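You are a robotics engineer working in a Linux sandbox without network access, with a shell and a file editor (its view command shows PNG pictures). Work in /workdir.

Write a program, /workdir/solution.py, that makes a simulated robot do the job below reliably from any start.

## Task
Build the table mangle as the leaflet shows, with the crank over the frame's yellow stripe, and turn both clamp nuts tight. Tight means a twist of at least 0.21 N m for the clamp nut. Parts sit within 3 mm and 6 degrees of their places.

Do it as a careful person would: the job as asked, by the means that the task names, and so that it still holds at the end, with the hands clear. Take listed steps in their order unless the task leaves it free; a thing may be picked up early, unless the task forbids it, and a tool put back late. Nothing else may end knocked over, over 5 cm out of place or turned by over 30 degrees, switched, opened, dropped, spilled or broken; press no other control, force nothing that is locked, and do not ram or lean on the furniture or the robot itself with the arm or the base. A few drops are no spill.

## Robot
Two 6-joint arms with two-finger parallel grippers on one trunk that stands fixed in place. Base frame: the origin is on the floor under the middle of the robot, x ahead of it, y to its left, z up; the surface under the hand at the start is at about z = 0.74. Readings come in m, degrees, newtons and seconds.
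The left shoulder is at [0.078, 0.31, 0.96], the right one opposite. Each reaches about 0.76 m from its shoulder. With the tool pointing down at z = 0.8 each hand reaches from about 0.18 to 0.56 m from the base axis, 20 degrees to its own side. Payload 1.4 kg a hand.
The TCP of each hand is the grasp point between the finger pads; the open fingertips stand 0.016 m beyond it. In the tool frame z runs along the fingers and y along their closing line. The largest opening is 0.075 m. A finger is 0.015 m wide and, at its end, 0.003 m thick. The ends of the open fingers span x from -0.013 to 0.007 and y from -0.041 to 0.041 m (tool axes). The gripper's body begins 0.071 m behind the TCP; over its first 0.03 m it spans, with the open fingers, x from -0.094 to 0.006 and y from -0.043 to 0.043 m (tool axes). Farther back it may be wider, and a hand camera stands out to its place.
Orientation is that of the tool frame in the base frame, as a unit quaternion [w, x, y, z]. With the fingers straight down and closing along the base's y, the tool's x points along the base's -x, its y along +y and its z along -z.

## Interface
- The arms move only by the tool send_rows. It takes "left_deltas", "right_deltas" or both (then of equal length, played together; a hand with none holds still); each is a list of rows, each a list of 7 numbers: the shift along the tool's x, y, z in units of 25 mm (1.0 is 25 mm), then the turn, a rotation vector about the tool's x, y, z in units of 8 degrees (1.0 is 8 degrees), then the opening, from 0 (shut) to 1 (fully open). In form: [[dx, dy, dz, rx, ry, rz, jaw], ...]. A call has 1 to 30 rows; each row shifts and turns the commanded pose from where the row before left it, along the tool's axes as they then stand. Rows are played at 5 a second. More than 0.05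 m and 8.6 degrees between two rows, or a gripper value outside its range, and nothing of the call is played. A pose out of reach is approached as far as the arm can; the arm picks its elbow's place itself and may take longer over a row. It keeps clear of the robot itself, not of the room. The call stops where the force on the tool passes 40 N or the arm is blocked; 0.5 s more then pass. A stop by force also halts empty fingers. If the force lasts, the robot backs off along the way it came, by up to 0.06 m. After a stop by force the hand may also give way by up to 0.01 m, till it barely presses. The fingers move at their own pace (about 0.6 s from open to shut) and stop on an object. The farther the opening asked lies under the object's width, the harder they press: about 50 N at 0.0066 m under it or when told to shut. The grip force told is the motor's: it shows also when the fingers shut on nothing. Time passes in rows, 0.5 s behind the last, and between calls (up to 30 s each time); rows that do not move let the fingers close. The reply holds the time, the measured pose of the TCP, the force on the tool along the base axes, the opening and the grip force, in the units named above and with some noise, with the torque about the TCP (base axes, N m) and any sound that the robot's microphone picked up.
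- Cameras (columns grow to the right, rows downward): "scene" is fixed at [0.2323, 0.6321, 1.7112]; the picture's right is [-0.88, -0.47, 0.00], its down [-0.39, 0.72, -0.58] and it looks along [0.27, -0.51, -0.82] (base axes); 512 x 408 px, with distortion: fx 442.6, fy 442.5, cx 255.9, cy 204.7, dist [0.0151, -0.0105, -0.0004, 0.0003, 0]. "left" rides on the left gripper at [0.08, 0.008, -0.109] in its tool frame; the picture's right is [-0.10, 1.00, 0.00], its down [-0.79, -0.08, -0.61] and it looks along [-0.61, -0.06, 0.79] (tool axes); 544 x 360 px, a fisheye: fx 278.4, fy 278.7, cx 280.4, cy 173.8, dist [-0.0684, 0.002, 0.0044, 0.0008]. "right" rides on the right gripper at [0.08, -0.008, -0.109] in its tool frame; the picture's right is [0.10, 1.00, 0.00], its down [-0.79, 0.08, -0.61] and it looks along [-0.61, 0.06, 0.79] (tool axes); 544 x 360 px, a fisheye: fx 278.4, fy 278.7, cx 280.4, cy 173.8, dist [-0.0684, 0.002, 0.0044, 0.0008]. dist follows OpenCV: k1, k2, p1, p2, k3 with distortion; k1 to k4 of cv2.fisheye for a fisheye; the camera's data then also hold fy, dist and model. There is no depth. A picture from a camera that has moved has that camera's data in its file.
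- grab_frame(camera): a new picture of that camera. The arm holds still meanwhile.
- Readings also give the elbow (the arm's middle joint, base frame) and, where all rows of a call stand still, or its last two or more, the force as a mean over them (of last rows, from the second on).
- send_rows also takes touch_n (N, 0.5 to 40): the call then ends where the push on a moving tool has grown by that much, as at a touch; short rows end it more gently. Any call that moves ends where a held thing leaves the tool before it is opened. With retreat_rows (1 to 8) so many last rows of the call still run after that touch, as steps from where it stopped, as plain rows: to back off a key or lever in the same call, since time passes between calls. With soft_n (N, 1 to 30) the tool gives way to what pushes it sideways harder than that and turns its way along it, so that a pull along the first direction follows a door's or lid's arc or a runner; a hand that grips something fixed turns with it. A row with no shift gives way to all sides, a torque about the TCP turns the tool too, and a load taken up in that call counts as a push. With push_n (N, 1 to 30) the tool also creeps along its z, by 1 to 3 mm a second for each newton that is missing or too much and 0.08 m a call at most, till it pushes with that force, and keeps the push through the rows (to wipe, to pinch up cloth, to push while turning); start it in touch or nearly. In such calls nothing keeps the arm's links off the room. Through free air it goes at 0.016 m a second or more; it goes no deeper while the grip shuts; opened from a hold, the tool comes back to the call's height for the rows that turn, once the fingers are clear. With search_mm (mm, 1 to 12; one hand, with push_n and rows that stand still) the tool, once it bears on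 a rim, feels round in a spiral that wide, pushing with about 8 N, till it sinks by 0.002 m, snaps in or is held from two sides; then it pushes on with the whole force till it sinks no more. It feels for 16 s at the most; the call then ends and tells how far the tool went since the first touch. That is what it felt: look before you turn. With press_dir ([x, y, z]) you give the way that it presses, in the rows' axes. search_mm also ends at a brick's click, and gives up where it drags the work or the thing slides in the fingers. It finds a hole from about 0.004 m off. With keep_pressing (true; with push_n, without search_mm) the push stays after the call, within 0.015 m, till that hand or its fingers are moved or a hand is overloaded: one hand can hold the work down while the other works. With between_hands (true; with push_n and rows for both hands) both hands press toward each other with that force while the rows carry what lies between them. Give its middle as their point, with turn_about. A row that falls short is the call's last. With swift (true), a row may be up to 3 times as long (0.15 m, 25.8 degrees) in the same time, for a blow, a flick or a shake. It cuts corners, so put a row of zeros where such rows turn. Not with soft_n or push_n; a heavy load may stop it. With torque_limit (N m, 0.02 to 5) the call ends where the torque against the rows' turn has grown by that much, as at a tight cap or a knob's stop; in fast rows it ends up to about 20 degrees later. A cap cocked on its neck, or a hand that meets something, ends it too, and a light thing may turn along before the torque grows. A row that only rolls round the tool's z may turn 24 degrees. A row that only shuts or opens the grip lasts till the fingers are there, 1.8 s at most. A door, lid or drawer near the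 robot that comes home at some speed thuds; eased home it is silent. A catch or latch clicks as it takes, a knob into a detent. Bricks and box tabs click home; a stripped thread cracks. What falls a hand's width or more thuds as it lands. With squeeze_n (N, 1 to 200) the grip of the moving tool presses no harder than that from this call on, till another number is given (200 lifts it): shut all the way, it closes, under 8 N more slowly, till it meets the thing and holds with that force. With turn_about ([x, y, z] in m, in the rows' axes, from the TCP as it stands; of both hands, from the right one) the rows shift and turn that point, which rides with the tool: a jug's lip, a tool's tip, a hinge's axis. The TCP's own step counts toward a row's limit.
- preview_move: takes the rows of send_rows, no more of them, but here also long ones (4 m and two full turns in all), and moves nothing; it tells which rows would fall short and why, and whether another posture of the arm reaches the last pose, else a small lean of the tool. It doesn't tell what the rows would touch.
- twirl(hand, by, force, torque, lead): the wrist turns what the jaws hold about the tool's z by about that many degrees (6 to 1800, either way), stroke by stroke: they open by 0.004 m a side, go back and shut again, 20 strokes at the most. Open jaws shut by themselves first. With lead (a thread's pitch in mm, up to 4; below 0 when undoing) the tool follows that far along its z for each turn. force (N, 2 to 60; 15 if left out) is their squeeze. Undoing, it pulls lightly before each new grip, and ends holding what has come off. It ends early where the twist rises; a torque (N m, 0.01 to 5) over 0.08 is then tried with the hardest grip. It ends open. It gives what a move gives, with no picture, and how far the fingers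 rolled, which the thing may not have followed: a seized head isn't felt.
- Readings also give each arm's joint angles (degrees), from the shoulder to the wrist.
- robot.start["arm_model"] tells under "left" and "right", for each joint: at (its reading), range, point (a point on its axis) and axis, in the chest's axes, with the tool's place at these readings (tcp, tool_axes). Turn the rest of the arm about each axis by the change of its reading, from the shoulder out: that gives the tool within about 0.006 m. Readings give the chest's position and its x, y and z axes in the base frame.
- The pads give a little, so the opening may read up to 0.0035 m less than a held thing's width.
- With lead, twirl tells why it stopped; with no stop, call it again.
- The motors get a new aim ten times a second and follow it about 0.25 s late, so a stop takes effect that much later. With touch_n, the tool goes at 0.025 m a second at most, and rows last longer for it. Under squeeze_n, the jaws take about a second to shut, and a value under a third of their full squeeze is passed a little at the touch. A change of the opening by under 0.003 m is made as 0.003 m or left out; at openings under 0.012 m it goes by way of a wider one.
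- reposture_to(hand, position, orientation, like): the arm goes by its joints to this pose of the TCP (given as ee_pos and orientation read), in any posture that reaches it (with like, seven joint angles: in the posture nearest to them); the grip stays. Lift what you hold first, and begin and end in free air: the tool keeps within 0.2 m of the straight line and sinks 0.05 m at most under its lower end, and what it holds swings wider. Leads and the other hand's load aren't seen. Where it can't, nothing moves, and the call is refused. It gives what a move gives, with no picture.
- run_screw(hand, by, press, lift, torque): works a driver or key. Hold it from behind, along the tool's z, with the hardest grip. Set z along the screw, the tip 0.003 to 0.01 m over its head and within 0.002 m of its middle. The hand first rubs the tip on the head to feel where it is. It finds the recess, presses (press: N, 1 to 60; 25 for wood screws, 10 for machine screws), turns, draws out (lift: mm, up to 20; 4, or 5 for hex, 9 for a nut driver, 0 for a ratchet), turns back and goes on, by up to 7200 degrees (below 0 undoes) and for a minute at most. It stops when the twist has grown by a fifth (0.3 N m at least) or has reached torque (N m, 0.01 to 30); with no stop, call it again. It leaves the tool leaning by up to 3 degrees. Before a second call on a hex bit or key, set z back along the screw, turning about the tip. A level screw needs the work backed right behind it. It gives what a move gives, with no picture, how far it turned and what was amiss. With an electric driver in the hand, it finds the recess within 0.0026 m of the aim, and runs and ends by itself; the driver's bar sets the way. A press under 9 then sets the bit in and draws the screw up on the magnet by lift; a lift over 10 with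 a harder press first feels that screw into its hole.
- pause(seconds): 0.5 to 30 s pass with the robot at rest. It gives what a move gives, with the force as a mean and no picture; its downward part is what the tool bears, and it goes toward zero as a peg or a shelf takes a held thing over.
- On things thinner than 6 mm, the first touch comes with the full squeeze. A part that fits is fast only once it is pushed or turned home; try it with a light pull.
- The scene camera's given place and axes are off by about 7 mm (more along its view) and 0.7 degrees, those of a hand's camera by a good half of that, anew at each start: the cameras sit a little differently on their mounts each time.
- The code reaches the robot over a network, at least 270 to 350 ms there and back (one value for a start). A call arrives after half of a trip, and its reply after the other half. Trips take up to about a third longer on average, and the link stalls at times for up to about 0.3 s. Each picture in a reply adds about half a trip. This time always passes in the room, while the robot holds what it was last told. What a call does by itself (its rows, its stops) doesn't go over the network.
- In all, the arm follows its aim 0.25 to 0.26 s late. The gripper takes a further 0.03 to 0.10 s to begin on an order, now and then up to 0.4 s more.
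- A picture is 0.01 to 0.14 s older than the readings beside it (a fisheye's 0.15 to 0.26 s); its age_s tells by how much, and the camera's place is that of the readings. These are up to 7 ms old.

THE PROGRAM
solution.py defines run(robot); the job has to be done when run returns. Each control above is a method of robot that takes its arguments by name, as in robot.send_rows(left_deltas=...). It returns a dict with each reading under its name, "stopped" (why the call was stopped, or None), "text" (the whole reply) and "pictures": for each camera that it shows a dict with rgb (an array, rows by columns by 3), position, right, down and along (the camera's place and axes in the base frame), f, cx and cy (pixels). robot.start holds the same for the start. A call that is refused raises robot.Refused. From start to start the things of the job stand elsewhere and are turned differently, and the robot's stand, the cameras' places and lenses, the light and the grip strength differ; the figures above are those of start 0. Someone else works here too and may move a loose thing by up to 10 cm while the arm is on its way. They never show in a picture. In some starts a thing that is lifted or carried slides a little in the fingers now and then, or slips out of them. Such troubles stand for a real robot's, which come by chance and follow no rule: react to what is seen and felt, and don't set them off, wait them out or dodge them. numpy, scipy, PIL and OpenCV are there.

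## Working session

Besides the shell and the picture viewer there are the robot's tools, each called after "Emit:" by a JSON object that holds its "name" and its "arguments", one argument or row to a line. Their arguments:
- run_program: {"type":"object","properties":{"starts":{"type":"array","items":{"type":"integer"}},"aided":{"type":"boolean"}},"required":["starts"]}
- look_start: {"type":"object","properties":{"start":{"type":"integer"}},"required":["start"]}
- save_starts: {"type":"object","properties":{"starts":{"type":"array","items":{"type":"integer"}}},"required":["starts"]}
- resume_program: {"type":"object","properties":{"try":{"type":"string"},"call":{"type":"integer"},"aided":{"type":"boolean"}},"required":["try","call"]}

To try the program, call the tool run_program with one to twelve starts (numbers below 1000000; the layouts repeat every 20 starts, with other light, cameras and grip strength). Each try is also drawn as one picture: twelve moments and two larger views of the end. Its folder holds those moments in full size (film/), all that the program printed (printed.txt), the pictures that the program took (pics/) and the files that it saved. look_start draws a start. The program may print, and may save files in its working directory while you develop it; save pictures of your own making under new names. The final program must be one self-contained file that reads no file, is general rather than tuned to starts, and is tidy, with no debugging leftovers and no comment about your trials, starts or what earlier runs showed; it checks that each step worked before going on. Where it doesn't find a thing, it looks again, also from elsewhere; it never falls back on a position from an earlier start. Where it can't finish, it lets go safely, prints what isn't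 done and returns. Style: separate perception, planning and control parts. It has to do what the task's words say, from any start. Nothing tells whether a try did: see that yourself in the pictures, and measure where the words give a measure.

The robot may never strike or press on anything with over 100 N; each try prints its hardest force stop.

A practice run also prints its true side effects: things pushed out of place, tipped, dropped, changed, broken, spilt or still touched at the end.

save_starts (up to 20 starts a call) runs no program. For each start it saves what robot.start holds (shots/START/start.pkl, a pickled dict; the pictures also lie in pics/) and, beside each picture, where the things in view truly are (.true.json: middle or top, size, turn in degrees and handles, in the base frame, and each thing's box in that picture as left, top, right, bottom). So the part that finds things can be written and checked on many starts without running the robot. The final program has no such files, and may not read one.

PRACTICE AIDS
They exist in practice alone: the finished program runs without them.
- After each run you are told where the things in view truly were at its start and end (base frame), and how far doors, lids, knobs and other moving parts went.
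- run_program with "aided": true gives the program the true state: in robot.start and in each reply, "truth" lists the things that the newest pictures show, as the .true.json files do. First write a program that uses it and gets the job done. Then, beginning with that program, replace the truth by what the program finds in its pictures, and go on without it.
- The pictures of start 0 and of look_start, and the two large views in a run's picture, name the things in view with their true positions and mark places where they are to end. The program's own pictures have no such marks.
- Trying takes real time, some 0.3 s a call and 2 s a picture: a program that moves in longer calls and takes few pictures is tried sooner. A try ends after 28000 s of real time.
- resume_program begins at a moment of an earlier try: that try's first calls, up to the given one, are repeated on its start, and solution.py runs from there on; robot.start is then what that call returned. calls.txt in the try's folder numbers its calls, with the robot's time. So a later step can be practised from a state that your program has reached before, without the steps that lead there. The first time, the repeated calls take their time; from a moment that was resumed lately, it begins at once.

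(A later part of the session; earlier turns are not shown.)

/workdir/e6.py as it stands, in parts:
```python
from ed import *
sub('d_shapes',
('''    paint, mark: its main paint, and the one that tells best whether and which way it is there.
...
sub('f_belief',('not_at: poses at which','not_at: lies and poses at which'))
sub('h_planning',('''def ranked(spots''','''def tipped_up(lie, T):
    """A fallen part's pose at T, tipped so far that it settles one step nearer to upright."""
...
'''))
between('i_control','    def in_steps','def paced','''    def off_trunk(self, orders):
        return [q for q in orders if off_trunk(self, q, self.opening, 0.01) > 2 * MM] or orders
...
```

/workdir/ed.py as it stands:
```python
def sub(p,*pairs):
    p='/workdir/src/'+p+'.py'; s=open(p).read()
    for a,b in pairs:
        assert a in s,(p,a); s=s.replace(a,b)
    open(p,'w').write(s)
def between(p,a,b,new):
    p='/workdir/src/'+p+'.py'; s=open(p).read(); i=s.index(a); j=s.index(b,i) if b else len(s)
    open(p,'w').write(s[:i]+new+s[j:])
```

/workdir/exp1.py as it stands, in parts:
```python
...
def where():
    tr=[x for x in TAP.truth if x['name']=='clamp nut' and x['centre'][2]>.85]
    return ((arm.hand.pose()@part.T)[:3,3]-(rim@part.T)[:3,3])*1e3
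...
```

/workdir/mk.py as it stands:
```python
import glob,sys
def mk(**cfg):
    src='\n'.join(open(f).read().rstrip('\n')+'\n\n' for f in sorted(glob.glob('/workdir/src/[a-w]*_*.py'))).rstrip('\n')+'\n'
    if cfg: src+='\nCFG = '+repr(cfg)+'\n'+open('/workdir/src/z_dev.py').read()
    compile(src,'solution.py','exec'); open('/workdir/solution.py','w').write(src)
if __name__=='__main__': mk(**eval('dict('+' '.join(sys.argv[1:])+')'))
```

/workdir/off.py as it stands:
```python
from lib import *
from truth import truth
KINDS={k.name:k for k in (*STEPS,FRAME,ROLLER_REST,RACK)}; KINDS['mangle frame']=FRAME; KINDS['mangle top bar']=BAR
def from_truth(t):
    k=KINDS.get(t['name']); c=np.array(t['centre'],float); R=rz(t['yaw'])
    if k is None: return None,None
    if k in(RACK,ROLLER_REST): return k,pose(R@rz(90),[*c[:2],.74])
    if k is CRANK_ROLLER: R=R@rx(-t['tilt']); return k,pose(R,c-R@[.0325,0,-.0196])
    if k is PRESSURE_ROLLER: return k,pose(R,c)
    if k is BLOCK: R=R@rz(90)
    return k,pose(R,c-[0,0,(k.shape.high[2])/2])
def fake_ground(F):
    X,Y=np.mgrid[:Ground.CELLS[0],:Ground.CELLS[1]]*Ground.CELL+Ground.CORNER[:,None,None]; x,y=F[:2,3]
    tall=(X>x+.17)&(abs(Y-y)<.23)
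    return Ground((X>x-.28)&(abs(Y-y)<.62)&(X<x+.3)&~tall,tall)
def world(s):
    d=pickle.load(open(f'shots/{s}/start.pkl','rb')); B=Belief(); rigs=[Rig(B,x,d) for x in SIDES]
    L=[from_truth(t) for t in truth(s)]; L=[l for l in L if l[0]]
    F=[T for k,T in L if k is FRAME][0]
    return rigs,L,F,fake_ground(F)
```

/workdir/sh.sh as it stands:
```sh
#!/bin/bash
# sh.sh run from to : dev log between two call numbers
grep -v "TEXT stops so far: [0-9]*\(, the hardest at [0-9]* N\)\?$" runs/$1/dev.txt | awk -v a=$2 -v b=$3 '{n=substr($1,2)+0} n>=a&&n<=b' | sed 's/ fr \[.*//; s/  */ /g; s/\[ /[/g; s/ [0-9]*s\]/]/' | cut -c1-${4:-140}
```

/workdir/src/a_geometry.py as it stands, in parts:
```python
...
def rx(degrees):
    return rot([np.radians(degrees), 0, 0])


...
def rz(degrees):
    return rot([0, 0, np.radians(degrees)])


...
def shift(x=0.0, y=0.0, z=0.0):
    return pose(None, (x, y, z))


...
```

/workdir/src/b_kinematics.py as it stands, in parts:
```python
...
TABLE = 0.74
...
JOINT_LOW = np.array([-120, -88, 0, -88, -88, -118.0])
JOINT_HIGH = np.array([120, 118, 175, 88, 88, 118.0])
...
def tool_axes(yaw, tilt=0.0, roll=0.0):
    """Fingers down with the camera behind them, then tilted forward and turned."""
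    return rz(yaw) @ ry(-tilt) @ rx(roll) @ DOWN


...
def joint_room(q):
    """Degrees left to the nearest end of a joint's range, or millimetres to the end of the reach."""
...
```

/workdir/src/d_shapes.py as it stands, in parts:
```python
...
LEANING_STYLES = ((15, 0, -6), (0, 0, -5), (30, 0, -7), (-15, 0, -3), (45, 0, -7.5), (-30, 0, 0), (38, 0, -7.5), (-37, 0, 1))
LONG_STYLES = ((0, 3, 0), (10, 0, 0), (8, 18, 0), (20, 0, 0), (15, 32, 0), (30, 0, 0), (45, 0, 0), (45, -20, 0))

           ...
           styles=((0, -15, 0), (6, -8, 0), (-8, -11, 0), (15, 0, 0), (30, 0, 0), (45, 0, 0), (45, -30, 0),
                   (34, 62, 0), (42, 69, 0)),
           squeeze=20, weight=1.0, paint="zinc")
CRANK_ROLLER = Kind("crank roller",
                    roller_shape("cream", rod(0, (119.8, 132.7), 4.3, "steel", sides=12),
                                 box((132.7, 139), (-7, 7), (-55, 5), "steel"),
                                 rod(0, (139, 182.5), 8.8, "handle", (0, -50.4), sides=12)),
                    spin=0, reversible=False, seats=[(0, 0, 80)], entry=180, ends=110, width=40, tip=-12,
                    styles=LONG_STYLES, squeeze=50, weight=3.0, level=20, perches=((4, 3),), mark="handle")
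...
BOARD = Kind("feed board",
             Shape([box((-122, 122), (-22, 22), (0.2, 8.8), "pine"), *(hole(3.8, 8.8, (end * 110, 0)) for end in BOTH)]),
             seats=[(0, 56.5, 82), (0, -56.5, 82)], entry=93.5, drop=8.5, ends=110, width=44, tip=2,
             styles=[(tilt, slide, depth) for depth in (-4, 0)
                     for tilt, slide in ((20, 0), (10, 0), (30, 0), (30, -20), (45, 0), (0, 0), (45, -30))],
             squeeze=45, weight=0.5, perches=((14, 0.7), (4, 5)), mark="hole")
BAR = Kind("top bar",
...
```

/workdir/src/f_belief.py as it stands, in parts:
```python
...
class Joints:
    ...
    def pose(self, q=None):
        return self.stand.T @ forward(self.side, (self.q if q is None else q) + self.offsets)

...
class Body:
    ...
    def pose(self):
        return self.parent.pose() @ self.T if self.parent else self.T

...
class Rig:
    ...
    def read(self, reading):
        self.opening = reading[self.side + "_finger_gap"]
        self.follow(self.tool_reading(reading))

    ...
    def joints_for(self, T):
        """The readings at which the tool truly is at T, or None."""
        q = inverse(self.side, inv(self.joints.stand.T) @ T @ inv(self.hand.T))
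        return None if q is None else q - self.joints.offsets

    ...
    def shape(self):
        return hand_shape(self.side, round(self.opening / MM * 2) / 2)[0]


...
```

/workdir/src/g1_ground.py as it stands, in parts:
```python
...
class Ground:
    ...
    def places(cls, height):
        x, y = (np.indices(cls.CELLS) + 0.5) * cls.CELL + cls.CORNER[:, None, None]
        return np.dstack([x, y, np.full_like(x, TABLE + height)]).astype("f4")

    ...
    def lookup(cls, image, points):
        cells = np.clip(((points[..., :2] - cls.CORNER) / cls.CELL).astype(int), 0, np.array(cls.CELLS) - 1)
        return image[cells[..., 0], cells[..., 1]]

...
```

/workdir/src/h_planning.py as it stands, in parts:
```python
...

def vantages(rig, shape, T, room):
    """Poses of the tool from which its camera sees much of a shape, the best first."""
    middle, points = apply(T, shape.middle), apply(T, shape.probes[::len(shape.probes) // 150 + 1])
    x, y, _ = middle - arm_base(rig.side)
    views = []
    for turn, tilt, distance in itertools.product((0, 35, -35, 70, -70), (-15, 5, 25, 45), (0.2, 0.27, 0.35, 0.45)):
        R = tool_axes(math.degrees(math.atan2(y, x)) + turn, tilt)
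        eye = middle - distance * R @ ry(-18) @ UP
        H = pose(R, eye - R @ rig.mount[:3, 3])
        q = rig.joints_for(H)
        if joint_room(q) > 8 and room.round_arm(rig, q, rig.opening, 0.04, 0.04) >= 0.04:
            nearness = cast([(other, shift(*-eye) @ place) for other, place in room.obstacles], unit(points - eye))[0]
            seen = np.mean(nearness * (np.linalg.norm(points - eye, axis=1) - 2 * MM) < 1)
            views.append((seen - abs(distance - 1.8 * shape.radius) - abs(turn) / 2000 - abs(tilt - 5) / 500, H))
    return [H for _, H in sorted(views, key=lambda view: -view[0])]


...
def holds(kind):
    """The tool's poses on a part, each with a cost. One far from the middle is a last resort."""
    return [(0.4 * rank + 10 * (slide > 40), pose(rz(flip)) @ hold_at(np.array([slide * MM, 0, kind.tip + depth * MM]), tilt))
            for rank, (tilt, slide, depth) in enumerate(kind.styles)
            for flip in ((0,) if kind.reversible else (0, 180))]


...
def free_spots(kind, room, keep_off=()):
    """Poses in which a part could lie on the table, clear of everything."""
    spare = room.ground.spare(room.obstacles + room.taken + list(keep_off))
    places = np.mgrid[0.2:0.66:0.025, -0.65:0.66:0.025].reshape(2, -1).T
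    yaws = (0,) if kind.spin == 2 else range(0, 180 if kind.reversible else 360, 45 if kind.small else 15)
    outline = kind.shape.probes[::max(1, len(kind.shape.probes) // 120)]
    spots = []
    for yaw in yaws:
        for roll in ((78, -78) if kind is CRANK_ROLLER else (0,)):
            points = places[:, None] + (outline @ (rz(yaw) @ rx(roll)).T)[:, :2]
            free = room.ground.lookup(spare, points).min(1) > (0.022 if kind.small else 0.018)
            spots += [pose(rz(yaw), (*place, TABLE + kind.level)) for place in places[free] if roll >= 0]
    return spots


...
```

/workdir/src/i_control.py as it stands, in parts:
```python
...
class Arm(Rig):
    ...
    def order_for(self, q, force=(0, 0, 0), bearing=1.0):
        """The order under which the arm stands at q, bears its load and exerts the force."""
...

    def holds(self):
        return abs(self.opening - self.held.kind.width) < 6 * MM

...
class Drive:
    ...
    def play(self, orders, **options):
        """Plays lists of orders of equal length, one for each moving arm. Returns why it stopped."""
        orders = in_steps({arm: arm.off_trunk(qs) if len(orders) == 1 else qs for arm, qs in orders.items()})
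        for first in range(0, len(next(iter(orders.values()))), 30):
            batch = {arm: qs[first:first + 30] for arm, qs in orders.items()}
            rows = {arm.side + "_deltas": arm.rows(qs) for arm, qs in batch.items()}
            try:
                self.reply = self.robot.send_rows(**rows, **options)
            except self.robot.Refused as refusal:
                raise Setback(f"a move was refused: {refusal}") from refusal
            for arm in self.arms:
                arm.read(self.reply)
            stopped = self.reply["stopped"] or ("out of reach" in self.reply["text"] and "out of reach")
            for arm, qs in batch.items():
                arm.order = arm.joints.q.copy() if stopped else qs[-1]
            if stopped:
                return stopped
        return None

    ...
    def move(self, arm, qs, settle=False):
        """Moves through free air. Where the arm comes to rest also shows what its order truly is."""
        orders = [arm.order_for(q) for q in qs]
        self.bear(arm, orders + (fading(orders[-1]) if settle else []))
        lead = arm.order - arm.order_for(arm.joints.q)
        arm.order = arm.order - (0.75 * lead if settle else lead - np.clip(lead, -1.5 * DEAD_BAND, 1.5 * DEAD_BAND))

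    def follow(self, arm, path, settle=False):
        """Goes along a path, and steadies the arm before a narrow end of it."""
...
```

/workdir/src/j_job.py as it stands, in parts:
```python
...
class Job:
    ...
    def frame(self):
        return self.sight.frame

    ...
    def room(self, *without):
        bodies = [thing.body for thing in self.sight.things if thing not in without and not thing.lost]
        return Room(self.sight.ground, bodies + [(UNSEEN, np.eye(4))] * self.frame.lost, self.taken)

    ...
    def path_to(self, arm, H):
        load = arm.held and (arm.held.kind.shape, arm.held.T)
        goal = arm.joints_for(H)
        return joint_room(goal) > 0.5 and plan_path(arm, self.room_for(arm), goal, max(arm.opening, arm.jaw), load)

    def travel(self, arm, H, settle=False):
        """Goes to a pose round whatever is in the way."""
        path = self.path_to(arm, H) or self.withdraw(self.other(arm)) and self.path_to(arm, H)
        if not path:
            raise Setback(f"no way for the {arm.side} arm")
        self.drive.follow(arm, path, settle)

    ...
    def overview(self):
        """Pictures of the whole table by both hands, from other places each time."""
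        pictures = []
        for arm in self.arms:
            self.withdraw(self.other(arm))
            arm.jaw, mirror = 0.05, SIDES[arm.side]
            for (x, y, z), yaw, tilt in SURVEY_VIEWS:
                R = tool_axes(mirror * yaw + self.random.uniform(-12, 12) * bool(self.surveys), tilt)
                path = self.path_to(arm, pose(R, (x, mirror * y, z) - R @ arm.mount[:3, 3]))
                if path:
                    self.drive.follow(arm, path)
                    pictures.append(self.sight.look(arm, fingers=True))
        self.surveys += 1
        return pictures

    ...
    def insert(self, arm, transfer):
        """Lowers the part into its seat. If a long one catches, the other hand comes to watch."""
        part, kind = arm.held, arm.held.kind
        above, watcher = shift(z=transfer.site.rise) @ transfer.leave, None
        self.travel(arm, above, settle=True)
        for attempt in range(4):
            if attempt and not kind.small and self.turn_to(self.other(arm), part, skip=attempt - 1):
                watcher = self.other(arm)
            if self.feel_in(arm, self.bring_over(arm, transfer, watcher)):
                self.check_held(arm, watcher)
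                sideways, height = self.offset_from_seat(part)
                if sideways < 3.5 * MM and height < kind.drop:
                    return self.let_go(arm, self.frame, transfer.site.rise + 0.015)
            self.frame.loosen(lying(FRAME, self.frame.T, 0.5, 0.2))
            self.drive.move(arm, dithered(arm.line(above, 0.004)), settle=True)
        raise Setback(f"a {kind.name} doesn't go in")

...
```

View /workdir/v/a.png

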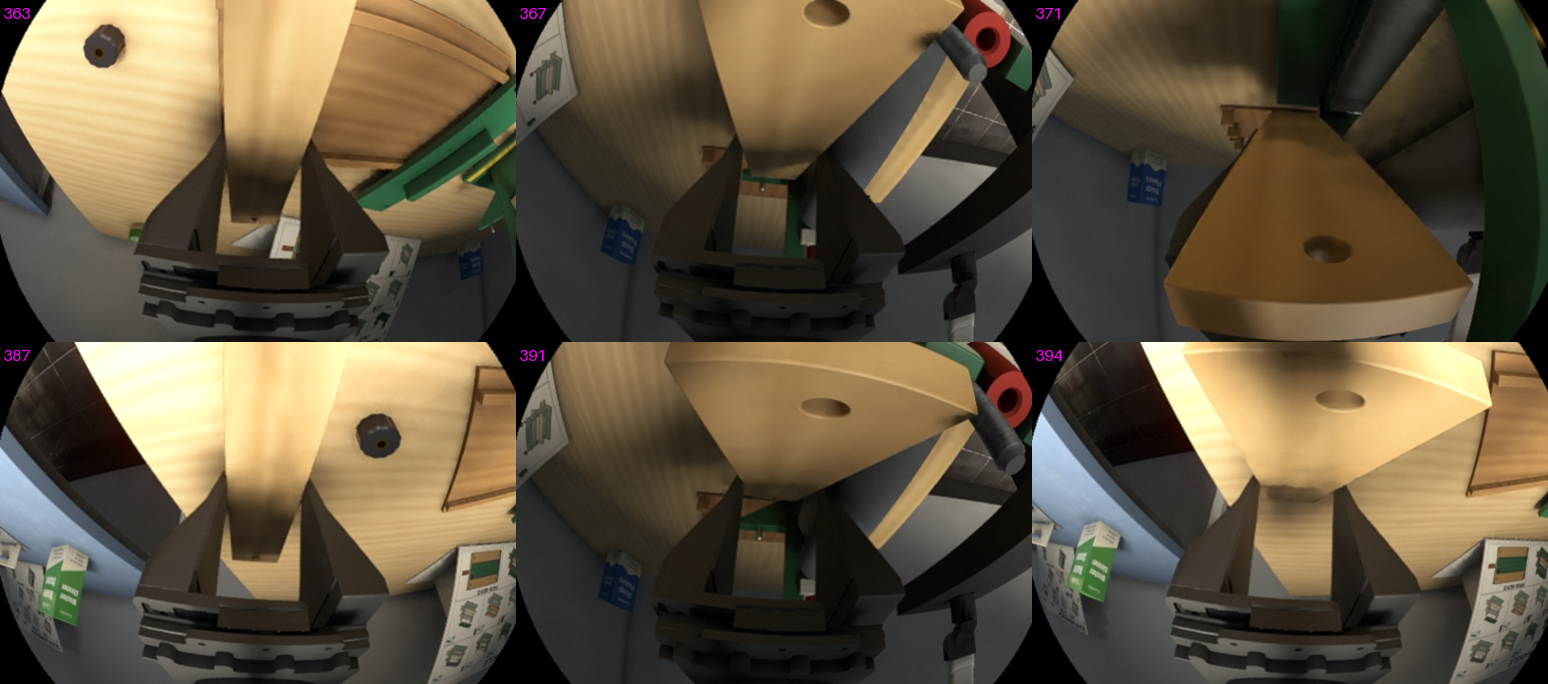

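```bash
cd /workdir && python - <<'E'
exec(open('ed.py').read())
sub('j_job',('''        self.travel(arm, above, settle=True)
        for attempt in range(4):''','''        off_posts = shift(*0.08 * part.seat[1, 3] * self.frame.pose()[:3, 1] * (kind is BOARD)) @ above
        self.travel(arm, off_posts if self.path_to(arm, off_posts) else above, settle=True)
        for attempt in range(4):'''),
('''                R = tool_axes(mirror * yaw + self.random.uniform(-12, 12) * bool(self.surveys), tilt)
                path = self.path_to(arm, pose(R, (x, mirror * y, z) - R @ arm.mount[:3, 3]))
''','''                yaw += self.random.uniform(-12, 12) * bool(self.surveys)
                H = camera_at(arm, (x, mirror * y, z), mirror * yaw, tilt)
                path = H is not None and self.path_to(arm, H)
'''))
sub('h_planning',('''def vantages(''','''def camera_at(rig, eye, yaw, tilt):
    """The tool's pose with its camera at a place, tilted more if the wrist would be near its end; or None."""
    for more in range(0, 14, 2):
        R = tool_axes(yaw, tilt + more)
        H = pose(R, eye - R @ rig.mount[:3, 3])
        if joint_room(rig.joints_for(H)) > 6:
            return H
    return None


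def vantages('''),
('''    outline = kind.shape.probes[::max(1, len(kind.shape.probes) // 120)]
    spots = []
    for yaw in yaws:
        for roll in ((78, -78) if kind is CRANK_ROLLER else (0,)):
            points = places[:, None] + (outline @ (rz(yaw) @ rx(roll)).T)[:, :2]
            free = room.ground.lookup(spare, points).min(1) > (0.022 if kind.small else 0.018)
            spots += [pose(rz(yaw), (*place, TABLE + kind.level)) for place in places[free] if roll >= 0]
    return spots''','''    probes = kind.shape.probes[::max(1, len(kind.shape.probes) // 120)]
    outline = np.vstack([probes @ rx(roll).T for roll in ((78, -78) if kind is CRANK_ROLLER else (0,))])
    spots = []
    for yaw in yaws:
        points = places[:, None] + (outline @ rz(yaw).T)[:, :2]
        free = room.ground.lookup(spare, points).min(1) > (0.022 if kind.small else 0.018)
        spots += [pose(rz(yaw), (*place, TABLE + kind.level)) for place in places[free]]
    return spots'''),
('10 * (slide > 40)','10 * (abs(slide) > 40)'))
sub('d_shapes',('''(45, 0, 0), (45, -20, 0))''','''(45, 0, 0), (45, -20, 0),
               (30, -50, 0), (45, -50, 0))'''),
('''(34, 62, 0), (42, 69, 0)),''','''(34, 62, 0), (42, 69, 0), (30, -75, 0), (45, -75, 0)),'''),
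('''             styles=[(tilt, slide, depth) for depth in (-4, 0)
                     for tilt, slide in ((20, 0), (10, 0), (30, 0), (30, -20), (45, 0), (0, 0), (45, -30))],''',
'''             styles=[(tilt, slide, depth) for depth in (-4, 0)
                     for tilt, slide in ((20, 0), (10, 0), (30, 0), (30, -20), (45, 0), (0, 0), (45, -30))]
             + [(30, -105, 0), (45, -100, 0), (45, -60, 0)],'''))
sub('i_control',('''            stopped = self.reply["stopped"] or ("out of reach" in self.reply["text"] and "out of reach")
            for arm, qs in batch.items():
                arm.order = arm.joints.q.copy() if stopped else qs[-1]
''','''            stopped = self.reply["stopped"] or ("out of reach" in self.reply["text"] and "out of reach")
            for arm, qs in batch.items():
                arm.order = arm.joints.q.copy() if stopped else qs[-1]
                if stopped == "out of reach":
                    arm.order = np.select(arm.near_ends(), (JOINT_LOW, JOINT_HIGH), arm.order)
'''),
('''    def holds(self):''','''    def near_ends(self):
        """Which joints may be at their lower and at their upper stops, whatever they read."""
        return self.joints.q < JOINT_LOW + 6, self.joints.q > JOINT_HIGH - 6

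    def holds(self):'''),
('''        lead = arm.order - arm.order_for(arm.joints.q)
''','''        lead = arm.order - arm.order_for(arm.joints.q)
        low, high = arm.near_ends()
        lead[np.where(lead > 0, high, low)] = 0
'''))
E
python mk.py "do='print(job.build())'"; ./sh.sh 047_start78 83 108 150 | grep -v "spot . frame\|turn_to" | head -20; ./sh.sh 047_start76 640 667 150 | grep -v "spot . frame\|turn_to" | head -30; cat p2.py | head -40
```

```text
[83] spot l rubber spring True sc 0.68 n 73 su 0.3 err [1.2 -0.4 0.5]
[83] ===== carry bearing block left (30, 0, 0) cost 1.7
[83] take bearing block left (30, 0, 0) cost 1.7
[86] spot l bearing block True sc 0.56 n 92 su 1.4 err [0.6 -0.6 0.7]
[89] align 2 calls, miss [-2.5 1.1 -3.7]
[89] SETBACK the fingers didn't get round a bearing block
[89] ===== place_frame
[89] ===== carry bearing block left (45, 0, 0) cost 2.1
[89] take bearing block left (45, 0, 0) cost 2.1
[91] spot l bearing block True sc 0.46 n 91 su 1.2 / sc 0.44 n 92 su 0.3 err [0.6 -0.7 0.8]
[91] lies bearing block believed 0 [0.54, 0.0, 0.0, 0.0, 0.0]
[91] spot l bearing block True sc 0.45 n 91 su 0.2 err [0.6 -1.1 0.8]
[93] jaws left 24.6 F 26.8
[95] spot l bearing block True sc 0.37 n 98 su 1.0 / sc 0.21 n 92 su 1.7 err [0.3 0. 1. ]
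[95] set_down left left (45, 0, 0) cost 2.1
[97] spot l bearing block True sc 0.47 n 92 su 0.5 / sc 0.47 n 90 su 0.2 err [0.2 0.6 0.5]
[98] lower [2.5 -0.1 0.2]
[98] let_go left
[100] jaws left 30.6 F 0.2
[102] spot l bearing block True sc 0.56 n 96 su 0.9 err [1.9 -0.3 -0.4]
[640] twist 0.04 yaw -59.7 gap 27.7
[644] jaws right 27.9 F 14.5
[645] twist 0.03 yaw -59.8 gap 27.9
[649] jaws right 27.9 F 15.1
[650] STOPPED stopped in row 16 (right hand): the held thing left the tool; the commanded pose is now the measured one
[650] TEXT stopped in row 16 (right hand): the held thing left the tool; the commanded pose is now the measured one
[650] SETBACK the right arm was stopped: stopped in row 16 (right hand): the held thing left the tool; the commanded pose is now the measured one
[652] jaws right 16.1 F 0.0
[652] check_frame
[654] ===== tighten clamp nut
[657] spot r clamp nut True sc 0.39 n 117 su 1.1 err [1.8 -0.4 0.5]
[657] nut [110.6 22.1 176.2] [(0.923, 4.0), (0.923, -27.0)]
[660] jaws right 28.6 F 49.8
[661] twist 0.46 yaw 93.1 gap 28.6
[662] twist 0.45 yaw 91.3 gap 28.6
[666] spot r clamp nut True sc 0.46 n 127 su 0.6 err [1.7 -0.4 0.9]
[666] nut [110.6 22. 176.6] [(0.923, 4.0), (0.923, -41.0)]
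[667] NOTE fitted 12 tight 2
[667] end, cpu 112
from off import *
import sys
class R: pass
FRONT={0:.29,1:.335,10:.29,2:.34,3:.34,4:.24,6:.29,7:.24,8:.19,9:.24,11:.24,13:.29,15:.24,17:.34}
Z=np.zeros((6,6))
class Off(Job):
    def __init__(s,st,seed=0):
        r=R(); r.start=pickle.load(open(f'shots/{st}/start.pkl','rb')); super().__init__(r); s.log=[]
        for k,T in (from_truth(t) for t in truth(st)):
            t=[t for t in s.sight.things if t.kind is k and t.lost]
            if t: t[0].put(None,T,Z); t[0].lost=False
        F=s.frame.T; X,Y=np.moveaxis(Ground.places(0)[...,:2],2,0); x,y=F[:2,3]; tall=(X>x+.17)&(abs(Y-y)<.23)
        s.sight.ground=Ground((X>FRONT.get(st,x-.27))&(abs(Y-y)<.62),tall)
        rnd=np.random.default_rng(seed*100+st)
        if seed:
            for a in s.arms:
                at=np.r_[np.arange(200)[a.joints.at],np.arange(200)[a.joints.stand.at]]; x=rnd.multivariate_normal(np.zeros(12),s.sight.belief.cov[np.ix_(at,at)]*.6)
                a.joints.nudge(x[:6]); a.joints.stand.nudge(x[6:])
        def move(arm,qs,settle=False):
            if qs: arm.joints.q=qs[-1]
            arm.opening=arm.jaw; s.rows+=len(qs)
        s.drive.move=move; s.rows=0
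    def take(s,part,t):
        arm,H=t.rig,t.take; arm.hold=t.hold; part.tried.append((arm,t.hold))
        s.withdraw(s.other(arm)); arm.jaw=part.kind.width+PLAY_TO_TAKE; s.travel(arm,shift(z=HOVER)@H); part.put(arm.hand,inv(H)@part.pose(),0); arm.held=part; arm.jaw=arm.opening=part.kind.width
        s.log.append(arm.side[0]+':'+part.kind.name.split()[-1 if 'roller' not in part.kind.name else 0][:3])
    def set_down(s,arm,t):
        s.travel(arm,shift(z=HOVER)@t.leave); p=arm.held; p.put(None,t.leave@p.T,0); arm.held=None; s.log[-1]+='>T'
    def insert(s,arm,t):
        s.travel(arm,shift(z=t.site.rise)@t.leave); p=arm.held; p.put(s.frame,seated(p.kind,inv(s.frame.T)@t.leave@p.T,p.seat),0); arm.held=None; s.log[-1]+=f'{t.cost:.0f}'
    lay_in=insert
    def confirm(s,*a): pass
    def tighten(s,nut):
        centre = apply(s.frame.pose(), [*nut.seat[:2, 3], NUT_HOME + 4.5 * MM])
        s.log.append('n%d'%max(len(stroke(arm, centre, tilt, s.room(nut))) for tilt in (20, 30, 12) for arm in s.arms)); nut.tight=True
    def pull(s,p):
        for arm in s.arms: s.withdraw(arm)
        for arm,G in p.grips.items(): arm.jaw=WING_PLAY; s.travel(arm,shift(z=HOVER)@s.frame.pose()@G)
        s.frame.T=p.poses[-1]
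        for arm,G in p.grips.items(): arm.joints.q=arm.aim(shift(z=HOVER)@s.frame.pose()@G)
```

```bash
cd /workdir && export OMP_NUM_THREADS=1 OPENBLAS_NUM_THREADS=1; tail -12 p2.py; timeout 570 python p2.py 1 0 1 2 3 4 5 6 7 8 9 > /tmp/a.txt 2>&1 & timeout 570 python p2.py 1 10 11 12 13 14 15 16 17 18 19 > /tmp/b.txt 2>&1; wait; cat /tmp/a.txt /tmp/b.txt | cut -c1-260
```

```text
        s.frame.T=p.poses[-1]
        for arm,G in p.grips.items(): arm.joints.q=arm.aim(shift(z=HOVER)@s.frame.pose()@G)
        s.log.append(f'P{len(p.grips)}({s.frame.T[0,3]:.2f},{s.frame.T[1,3]:.2f},{heading(s.frame.T):.0f})')
if __name__=="__main__":
  seed=int(sys.argv[1])
  for st in map(int,sys.argv[2:]):
    j=Off(st,seed); t0=time.time(); bad=0; res='ok'
    while bad<3:
        try:
            if not j.next_step(): break
        except Setback as e: j.log.append('!!'+str(e)); bad+=1
    print(st,'ok' if bad<3 else 'FAIL',f'{time.time()-t0:.0f}s',' '.join(j.log),flush=True)
0 ok 12s l:blo>T l:nut>T l:spr>T r:spr>T P2(0.42,0.04,-90) l:pan>T l:pan1 l:cra5 l:pre2 l:blo2 l:blo1 l:spr1 r:spr1 r:boa3 r:boa5 r:bar3 l:nut1 l:nut1 n20 n24
1 ok 14s l:spr>T r:blo>T l:nut>T l:nut>T l:blo>T l:spr>T P2(0.43,0.03,-83) l:pan>T l:pan1 l:cra7 l:pre3 r:blo1 l:blo2 l:spr1 l:spr2 r:boa3 r:boa6 r:bar3 l:nut1 l:nut2 n24 n21
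2 ok 12s l:blo>T l:spr>T r:spr>T l:blo>T l:nut>T P1(0.57,-0.10,-81) P2(0.43,-0.00,-90) l:pan3 l:cra11 l:pre3 l:blo3 l:blo1 l:spr1 r:spr1 r:boa4 r:boa3 r:bar3 r:nut1 l:nut1 n22 n30
3 ok 23s l:blo>T l:blo>T l:spr>T l:nut>T r:nut>T r:spr>T P1(0.56,0.03,-81) P1(0.52,-0.02,-53) P2(0.43,0.01,-90) l:pan>T l:pan1 l:cra3 l:pre5 l:blo4 l:blo1 l:spr1 r:spr1 r:boa3 r:boa5 r:bar3 l:nut1 r:nut1 n30 n21
4 ok 10s r:blo>T l:blo>T P2(0.43,-0.00,-90) l:pan1 l:cra3 l:pre2 l:blo1 r:blo1 l:spr1 r:spr1 r:boa3 r:boa5 r:bar3 l:nut1 r:nut2 n28 n20
5 ok 12s r:blo>T r:spr>T P2(0.42,-0.00,-90) l:pan1 l:cra3 l:pre2 l:blo4 r:blo1 l:spr1 r:spr1 r:boa4 r:boa3 r:bar3 r:nut2 r:nut2 n27 n20
6 ok 18s l:blo>T r:spr>T r:blo>T r:nut>T P1(0.52,0.12,-117) P1(0.45,0.09,-89) P2(0.42,0.04,-90) l:pan>T l:pan1 l:cra2 l:pre2 l:blo1 r:blo1 l:spr1 r:spr1 r:boa3 r:boa5 r:bar3 r:nut1 l:nut2 n19 n30
7 ok 13s l:blo>T r:blo>T r:nut>T l:spr>T P2(0.43,-0.02,-90) l:pan1 l:cra3 l:pre3 l:blo1 r:blo1 r:spr1 l:spr1 r:boa4 r:boa3 r:bar3 r:nut2 l:nut1 n22 n23
8 ok 15s l:blo>T l:blo>T P1(0.45,0.01,101) l:pan1 l:cra>T l:cra4 l:pre2 r:blo1 r:blo2 r:spr2 l:spr1 r:boa6 r:boa3 r:bar4 r:nut6 l:nut1 n20 n29
9 ok 10s r:blo>T P2(0.43,-0.05,-90) l:pan1 l:cra3 l:pre2 r:blo2 l:blo1 l:spr1 r:spr1 r:boa3 r:boa4 r:bar3 r:nut2 r:nut2 n21 n26
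10 ok 11s l:blo>T r:nut>T r:blo>T l:nut>T P2(0.43,0.01,-90) l:pan2 l:cra3 l:pre2 l:blo1 r:blo1 r:spr1 l:spr2 r:boa3 r:boa5 r:bar3 r:nut1 l:nut1 n20 n24
11 ok 17s l:blo>T r:spr>T l:spr>T r:nut>T P1(0.53,-0.03,-113) P1(0.47,-0.06,-85) P2(0.42,0.01,-90) l:pan1 l:cra3 l:pre2 r:blo1 l:blo1 r:spr1 l:spr1 r:boa3 r:boa3 r:bar3 r:nut4 r:nut1 n30 n21
12 ok 13s r:blo>T r:spr>T r:nut>T r:blo>T P2(0.42,-0.05,-90) l:pan1 l:cra4 l:pre3 l:blo1 r:blo1 l:spr1 r:spr1 r:boa4 r:boa3 r:bar3 r:nut1 r:nut1 n22 n23
13 ok 19s l:blo>T l:nut>T r:nut>T r:spr>T r:spr>T P1(0.51,0.02,-61) r:blo>T P2(0.43,0.03,-90) l:pan2 l:cra2 l:pre2 r:blo1 l:blo1 r:spr1 l:spr1 r:boa6 r:boa3 r:bar3 l:nut1 r:nut1 n30 n20
14 ok 14s r:spr>T r:blo>T r:spr>T l:nut>T P2(0.43,-0.02,-90) l:pan1 l:cra3 l:pre3 l:blo2 r:blo1 l:spr1 r:spr1 r:boa3 r:boa4 r:bar3 l:nut2 l:nut1 n21 n21
15 ok 15s l:blo>T r:nut>T P1(0.48,0.18,157) P2(0.43,0.10,97) l:pan2 l:cra>T l:cra4 l:pre2 l:blo1 r:blo2 r:spr1 l:spr1 r:boa9 r:boa4 r:bar3 l:nut2 l:nut1 n30 n20
16 ok 12s r:blo>T l:spr>T l:blo>T l:nut>T r:spr>T P2(0.43,-0.00,-90) l:pan>T l:pan1 l:cra4 l:pre2 r:blo2 l:blo1 l:spr1 r:spr1 r:boa3 r:boa5 r:bar3 l:nut1 r:nut1 n26 n19
17 ok 12s l:nut>T l:spr>T r:nut>T r:blo>T l:blo>T P2(0.42,-0.00,-90) l:pan>T l:pan1 l:cra>T l:cra3 l:pre3 r:blo1 l:blo1 r:spr1 l:spr1 r:boa4 r:boa3 r:bar3 l:nut1 r:nut1 n24 n22
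18 ok 12s r:nut>T l:nut>T l:blo>T r:spr>T l:blo>T P2(0.45,-0.00,-90) l:pan>T l:pan1 l:cra>T l:cra5 l:pre3 l:blo1 r:blo3 l:spr1 r:spr1 r:boa3 r:boa5 r:bar3 r:nut1 l:nut1 n20 n22
19 ok 12s l:blo>T r:nut>T r:blo>T l:nut>T l:spr>T P2(0.43,-0.05,-90) l:pan1 l:cra6 l:pre3 l:blo1 r:blo1 l:spr1 r:spr2 r:boa3 r:boa4 r:bar3 r:nut1 l:nut1 n24 n20
```

```bash
cd /workdir && ls && wc -l src/*.py && cat mk.py
```

```text
FP.pkl
b2.py
b3.py
bak
bench.pkl
bench.py
e1.py
e2.py
e3.py
e4.py
e5.py
e6.py
e7.py
e8.py
e9.py
ed.py
ex.sh
exp1.py
f1.py
f2.py
k1.py
k2.py
k3.py
k4.py
k5.py
k6.py
k7.py
k8.py
kb.sh
kin.pkl
kin2.pkl
lg.py
lib.py
m1.py
m2.py
mk.py
mkck.py
mkx.py
mont.py
o1.py
o2.py
off.py
old
p1.py
p2.py
p2all.sh
p3.py
p4.py
picl.py
pics
plot.py
q1.py
q2.py
q3.py
q4.py
r1.py
r10.py
r11.py
r12.py
r13.py
r14.py
r2.py
r3.py
r4.py
r5.py
r6.py
r7.py
r8.py
r9.py
rays.pkl
refine.py
rp.py
runs
s1.py
s10.py
s11.py
s12.py
s13.py
s14.py
s15.py
s2.py
s3.py
s4.py
s5.py
s6.py
s7.py
s8.py
s9.py
sh.sh
shots
solution.py
src
st1.py
start0
sv
sv.py
t0.py
t1.py
t10.py
t11.py
t12.py
t13.py
t2.py
t3.py
t4.py
t5.py
t6.py
t7.py
t8.py
t9.py
truth.py
up.py
v
v004.pkl
vw
vw.py
vw2.py
vw3.py
vw4.py
vw5.py
   116 src/a_geometry.py
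    76 src/b_kinematics.py
   104 src/c_solids.py
   162 src/d_shapes.py
   245 src/e_vision.py
   208 src/f_belief.py
   265 src/g1_ground.py
   204 src/g2_sight.py
   533 src/h_planning.py
   170 src/i_control.py
   660 src/j_job.py
    76 src/x_base.py
    59 src/x_params.py
   289 src/z_dev.py
  3167 total
import glob,sys
def mk(**cfg):
    src='\n'.join(open(f).read().rstrip('\n')+'\n\n' for f in sorted(glob.glob('/workdir/src/[a-w]*_*.py'))).rstrip('\n')+'\n'
    if cfg: src+='\nCFG = '+repr(cfg)+'\n'+open('/workdir/src/z_dev.py').read()
    compile(src,'solution.py','exec'); open('/workdir/solution.py','w').write(src)
if __name__=='__main__': mk(**eval('dict('+' '.join(sys.argv[1:])+')'))
```

```bash
cd /workdir && cat src/a_geometry.py src/b_kinematics.py src/c_solids.py
```

```text
"""Builds the table mangle: drip pan, rollers, blocks, springs, boards, top bar and nuts.

Lengths are in metres and poses are 4 x 4 matrices; the shapes of the parts are in millimetres.
"""
import collections
import contextlib
import functools
import itertools
import math

import cv2
import numpy as np
from scipy.ndimage import gaussian_filter1d
from scipy.sparse.csgraph import dijkstra
from scipy.spatial import ConvexHull
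from scipy.spatial.transform import Rotation

MM = 0.001
UP = np.array([0.0, 0.0, 1.0])


# ======================================================================================
# Geometry
# ======================================================================================

def rot(vector):
    return cv2.Rodrigues(np.asarray(vector, float))[0]


def rotvec(R):
    sine = np.array([R[2, 1] - R[1, 2], R[0, 2] - R[2, 0], R[1, 0] - R[0, 1]]) / 2
    size, cosine = math.sqrt(sine @ sine), (np.trace(R) - 1) / 2
    if cosine < -0.99:
        return Rotation.from_matrix(R).as_rotvec()
    return sine * math.atan2(size, cosine) / max(size, 1e-12)


def rx(degrees):
    return rot([np.radians(degrees), 0, 0])


def ry(degrees):
    return rot([0, np.radians(degrees), 0])


def rz(degrees):
    return rot([0, 0, np.radians(degrees)])


def pose(R=None, p=(0, 0, 0)):
    T = np.eye(4)
    if R is not None:
        T[:3, :3] = R
    T[:3, 3] = p
    return T


def shift(x=0.0, y=0.0, z=0.0):
    return pose(None, (x, y, z))


def inv(T):
    return pose(T[:3, :3].T, -T[:3, :3].T @ T[:3, 3])


def apply(T, points):
    return np.asarray(points) @ T[:3, :3].T + T[:3, 3]


def screw(x):
    """The pose after a small steady motion with velocity x[:3] and turn x[3:]."""
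    half = rot(x[3:] / 2)
    return pose(half @ half, half @ x[:3])


def unscrew(T):
    turn = rotvec(T[:3, :3])
    return np.r_[rot(-turn / 2) @ T[:3, 3], turn]


def adjoint(T):
    """Takes such motions from the frame T to the frame that T is given in."""
    A = np.zeros((6, 6))
    A[:3, :3] = A[3:, 3:] = T[:3, :3]
    A[:3, 3:] = np.cross(T[:3, 3], T[:3, :3].T).T
    return A


def spread(millimetres, degrees):
    """The covariance of a pose, from one or three deviations each of place and turn."""
    return np.diag(np.r_[np.ones(3) * millimetres * MM, np.ones(3) * np.radians(degrees)] ** 2)


def blend(A, B, share):
    turn = rotvec(A[:3, :3].T @ B[:3, :3])
    return pose(A[:3, :3] @ rot(turn * share), A[:3, 3] + share * (B[:3, 3] - A[:3, 3]))


def gap(A, B):
    """Distance and angle (degrees) between two poses."""
    turn = rotvec(A[:3, :3].T @ B[:3, :3])
    return np.linalg.norm(A[:3, 3] - B[:3, 3]), np.degrees(np.linalg.norm(turn))


def heading(T):
    return np.degrees(np.arctan2(T[1, 0], T[0, 0]))


def wrap(degrees, period=360.0):
    return (degrees + period / 2) % period - period / 2


def unit(v):
    return v / np.maximum(np.linalg.norm(v, axis=-1, keepdims=True), 1e-12)


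# ======================================================================================
# Kinematics of the arms (joint angles in degrees)
# ======================================================================================

SIDES = {"left": 1, "right": -1}
TABLE = 0.74
DOWN = np.diag([-1.0, 1.0, -1.0])
JOINT_AXES = np.array([[0, 0, 1], [0, 1, 0], [0, 1, 0], [0, 1, 0], [1, 0, 0], [0, 0, 1]], float)
JOINT_POINTS = np.array([[0, 0, 0], [0.02, 0, 0], [0.02, 0, 0.264], [0.265, 0, 0.324],
                         [0.265, 0, 0.25], [0.265, 0, 0.2147]])
JOINT_REST = np.array([0, 0, 90, 90, 0, 0.0])
JOINT_LOW = np.array([-120, -88, 0, -88, -88, -118.0])
JOINT_HIGH = np.array([120, 118, 175, 88, 88, 118.0])
TOOL_AT_REST = pose(DOWN, (0.221, 0, 0.0837))
WRIST_IN_TOOL = np.array([-0.044, 0, -0.1663])
UPPER_ARM, FOREARM, FOREARM_BEND = 0.264, math.hypot(0.245, 0.06), math.atan2(0.06, 0.245)


def arm_base(side):
    return np.array([0.06, 0.3 * SIDES[side], 0.96])


def tool_axes(yaw, tilt=0.0, roll=0.0):
    """Fingers down with the camera behind them, then tilted forward and turned."""
    return rz(yaw) @ ry(-tilt) @ rx(roll) @ DOWN


def links(side, q):
    """How each of the six links is displaced from the posture of rest."""
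    T, chain = pose(None, arm_base(side)), []
    for axis, point, angle in zip(JOINT_AXES, JOINT_POINTS, np.radians(q - JOINT_REST)):
        R = rot(axis * angle)
        T = T @ pose(R, point - R @ point)
        chain.append(T)
    return np.array(chain)


def forward(side, q):
    return links(side, q)[-1] @ TOOL_AT_REST


def joint_twists(side, q, about=(0, 0, 0)):
    """Columns: the velocity of a point and the turn that each joint gives, per radian."""
    chain = links(side, q)
    axes = np.einsum("jab,jb->ja", chain[:, :3, :3], JOINT_AXES)
    points = np.einsum("jab,jb->ja", chain[:, :3, :3], JOINT_POINTS) + chain[:, :3, 3]
    return np.c_[np.cross(axes, np.asarray(about) - points), axes].T


def inverse(side, T):
    """Joint angles for a pose of the tool, or None if it is too far away."""
    x, y, z = T[:3, 3] + T[:3, :3] @ WRIST_IN_TOOL - arm_base(side)
    swing = math.degrees(math.atan2(y, x))
    R = rz(-swing) @ T[:3, :3]
    sway = math.degrees(math.asin(min(1.0, max(-1.0, R[1, 2]))))
    pitch = math.atan2(-R[0, 2], -R[2, 2])
    rest = (ry(math.degrees(pitch)) @ rx(sway)).T @ R @ DOWN
    out, up = math.hypot(x, y) - 0.02 + 0.074 * math.sin(pitch), z + 0.074 * math.cos(pitch)
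    cosine = (out ** 2 + up ** 2 - UPPER_ARM ** 2 - FOREARM ** 2) / (2 * UPPER_ARM * FOREARM)
    if abs(cosine) > 1:
        return None
    bend = math.acos(cosine)
    shoulder = math.atan2(out, up) - math.atan2(FOREARM * math.sin(bend), UPPER_ARM + FOREARM * cosine)
    elbow = bend + FOREARM_BEND
    return np.array([swing, *np.degrees([shoulder, elbow, math.pi + pitch - shoulder - elbow]),
                     sway, heading(rest)])


def joint_room(q):
    """Degrees left to the nearest end of a joint's range, or millimetres to the end of the reach."""
    if q is None:
        return -math.inf
    slack = (UPPER_ARM + FOREARM) / MM * (1 - math.cos((math.radians(q[2]) - FOREARM_BEND) / 2))
    return min(np.min(q - JOINT_LOW), np.min(JOINT_HIGH - q), slack)


# ======================================================================================
# Shapes: every thing is a union of convex solids
# ======================================================================================

PAINTS = {
    "table": (214, 172, 116), "green": (42, 108, 64), "yellow": (232, 196, 44),
    "steel": (150, 145, 140), "brass": (170, 112, 30), "cream": (232, 220, 184),
    "grey": (108, 110, 112), "zinc": (104, 106, 104), "pine": (224, 176, 112),
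    "white": (226, 218, 200), "red": (170, 30, 26), "black": (46, 44, 44),
    "brown": (140, 92, 54), "handle": (168, 84, 44), "hole": (40, 32, 22), "maroon": (70, 10, 6),
    "tin": (170, 152, 112), "rim": (140, 142, 140), "finger": (48, 46, 44), "bulk": (48, 46, 44),
}
PAINT = {name: i for i, name in enumerate(PAINTS)}


class Solid:
    """The convex hull of some points (mm). The edges of "bulk" are too rough to be looked for."""

    def __init__(self, points, paint):
        self.points = np.asarray(points, float) * MM
        self.paint = PAINT[paint]
        hull = ConvexHull(self.points)
        planes = hull.equations
        first = np.unique(np.round(planes * [1, 1, 1, 10], 4) + 0.0, axis=0, return_index=True)[1]
        self.planes = planes[first]
        self.edges = []
        for face, (corners, others) in enumerate(zip(hull.simplices, hull.neighbors)):
            for k, other in enumerate(others):
                if other > face and planes[face, :3] @ planes[other, :3] < 0.9995:
                    ends = self.points[np.delete(corners, k)]
                    self.edges.append((*ends, planes[face, :3], planes[other, :3]))


def box(xs, ys, zs, paint):
    return Solid(list(itertools.product(xs, ys, zs)), paint)


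def plate(xs, outline, paint):
    """A convex outline in y and z, drawn out along x."""
    return Solid([(x, y, z) for x in xs for y, z in outline], paint)


def rod(axis, ends, radii, paint, at=(0, 0), sides=16):
    """A round body along the axis (0, 1 or 2), whose other two coordinates are `at`."""
    turns = np.arange(sides) * 2 * np.pi / sides
    ring = (1 + (np.pi / sides) ** 2 / 6) * np.c_[np.cos(turns), np.sin(turns)]
    return Solid([np.insert(p, axis, end) for end, radius in zip(ends, np.ones(len(ends)) * radii)
                  for p in radius * ring + at], paint)


def hole(radius, height, at=(0, 0), paint="hole"):
    return rod(2, (height - 0.1, height + 0.1), radius, paint, at)


class Shape:
    """Solids in one frame, with points sampled along their edges."""

    def __init__(self, solids, spacing=1.5):
        self.solids = solids
        self.planes = np.vstack([s.planes for s in solids])
        self.starts = np.cumsum([0] + [len(s.planes) for s in solids[:-1]])
        self.paints = np.array([s.paint for s in solids])
        self.corners = np.vstack([s.points for s in solids])
        self.low, self.high = self.corners.min(0), self.corners.max(0)
        self.middle, self.radius = (self.low + self.high) / 2, np.linalg.norm(self.high - self.low) / 2
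        rows = []
        for solid in solids:
            for a, b, left, right in solid.edges:
                length = np.linalg.norm(b - a)
                if length > 0.5 * MM:
                    count = int(np.ceil(length / (spacing * MM)))
                    along = a + (np.arange(count)[:, None] + 0.5) / count * (b - a)
                    rows.append(np.c_[along, np.tile([*(b - a) / count, *left, *right, solid.paint],
                                                     (count, 1))])
        self.points, self.steps, self.left, self.right, paint = np.split(np.vstack(rows), [3, 6, 9, 12], 1)
        self.sharp = paint[:, 0] != PAINT["bulk"]
        self.rounded = np.sum(self.left * self.right, 1) > 0.82
        probes = np.vstack([self.corners, self.points])
        self.probes = probes[np.unique(np.round(probes / (4 * MM)), axis=0, return_index=True)[1]]

    def distance(self, points, most):
        """A lower bound of the distance to the nearest of the points, up to `most`."""
        near = points[np.all((points > self.low - most) & (points < self.high + most), 1)]
        beyond = self.planes[:, :3] @ near.T + self.planes[:, 3:]
        return np.maximum.reduceat(beyond, self.starts).min(initial=most)

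    def cast(self, eye, rays):
        """Inverse depth (0 for a miss), paint and face normal that rays from the eye meet."""
        room = -(self.planes[:, :3] @ eye + self.planes[:, 3])
        room[np.abs(room) < 1e-7] = 1e-7
        nearness = (self.planes[:, :3] / room[:, None]).astype("f4") @ rays.T.astype("f4")
        best = np.zeros(len(rays), "f4")
        paint, face = np.zeros(len(rays), int), np.zeros(len(rays), int)
        for solid, start in zip(self.solids, self.starts):
            span = np.arange(start, start + len(solid.planes))
            front, back = span[room[span] < 0], span[room[span] > 0]
            if len(front):
                enter = nearness[front].min(0)
                hit = np.flatnonzero((enter > best) & (enter > nearness[back].max(0)))
                best[hit], paint[hit] = enter[hit], solid.paint
                face[hit] = front[nearness[np.ix_(front, hit)].argmin(0)]
        return best, paint, self.planes[face, :3]
```

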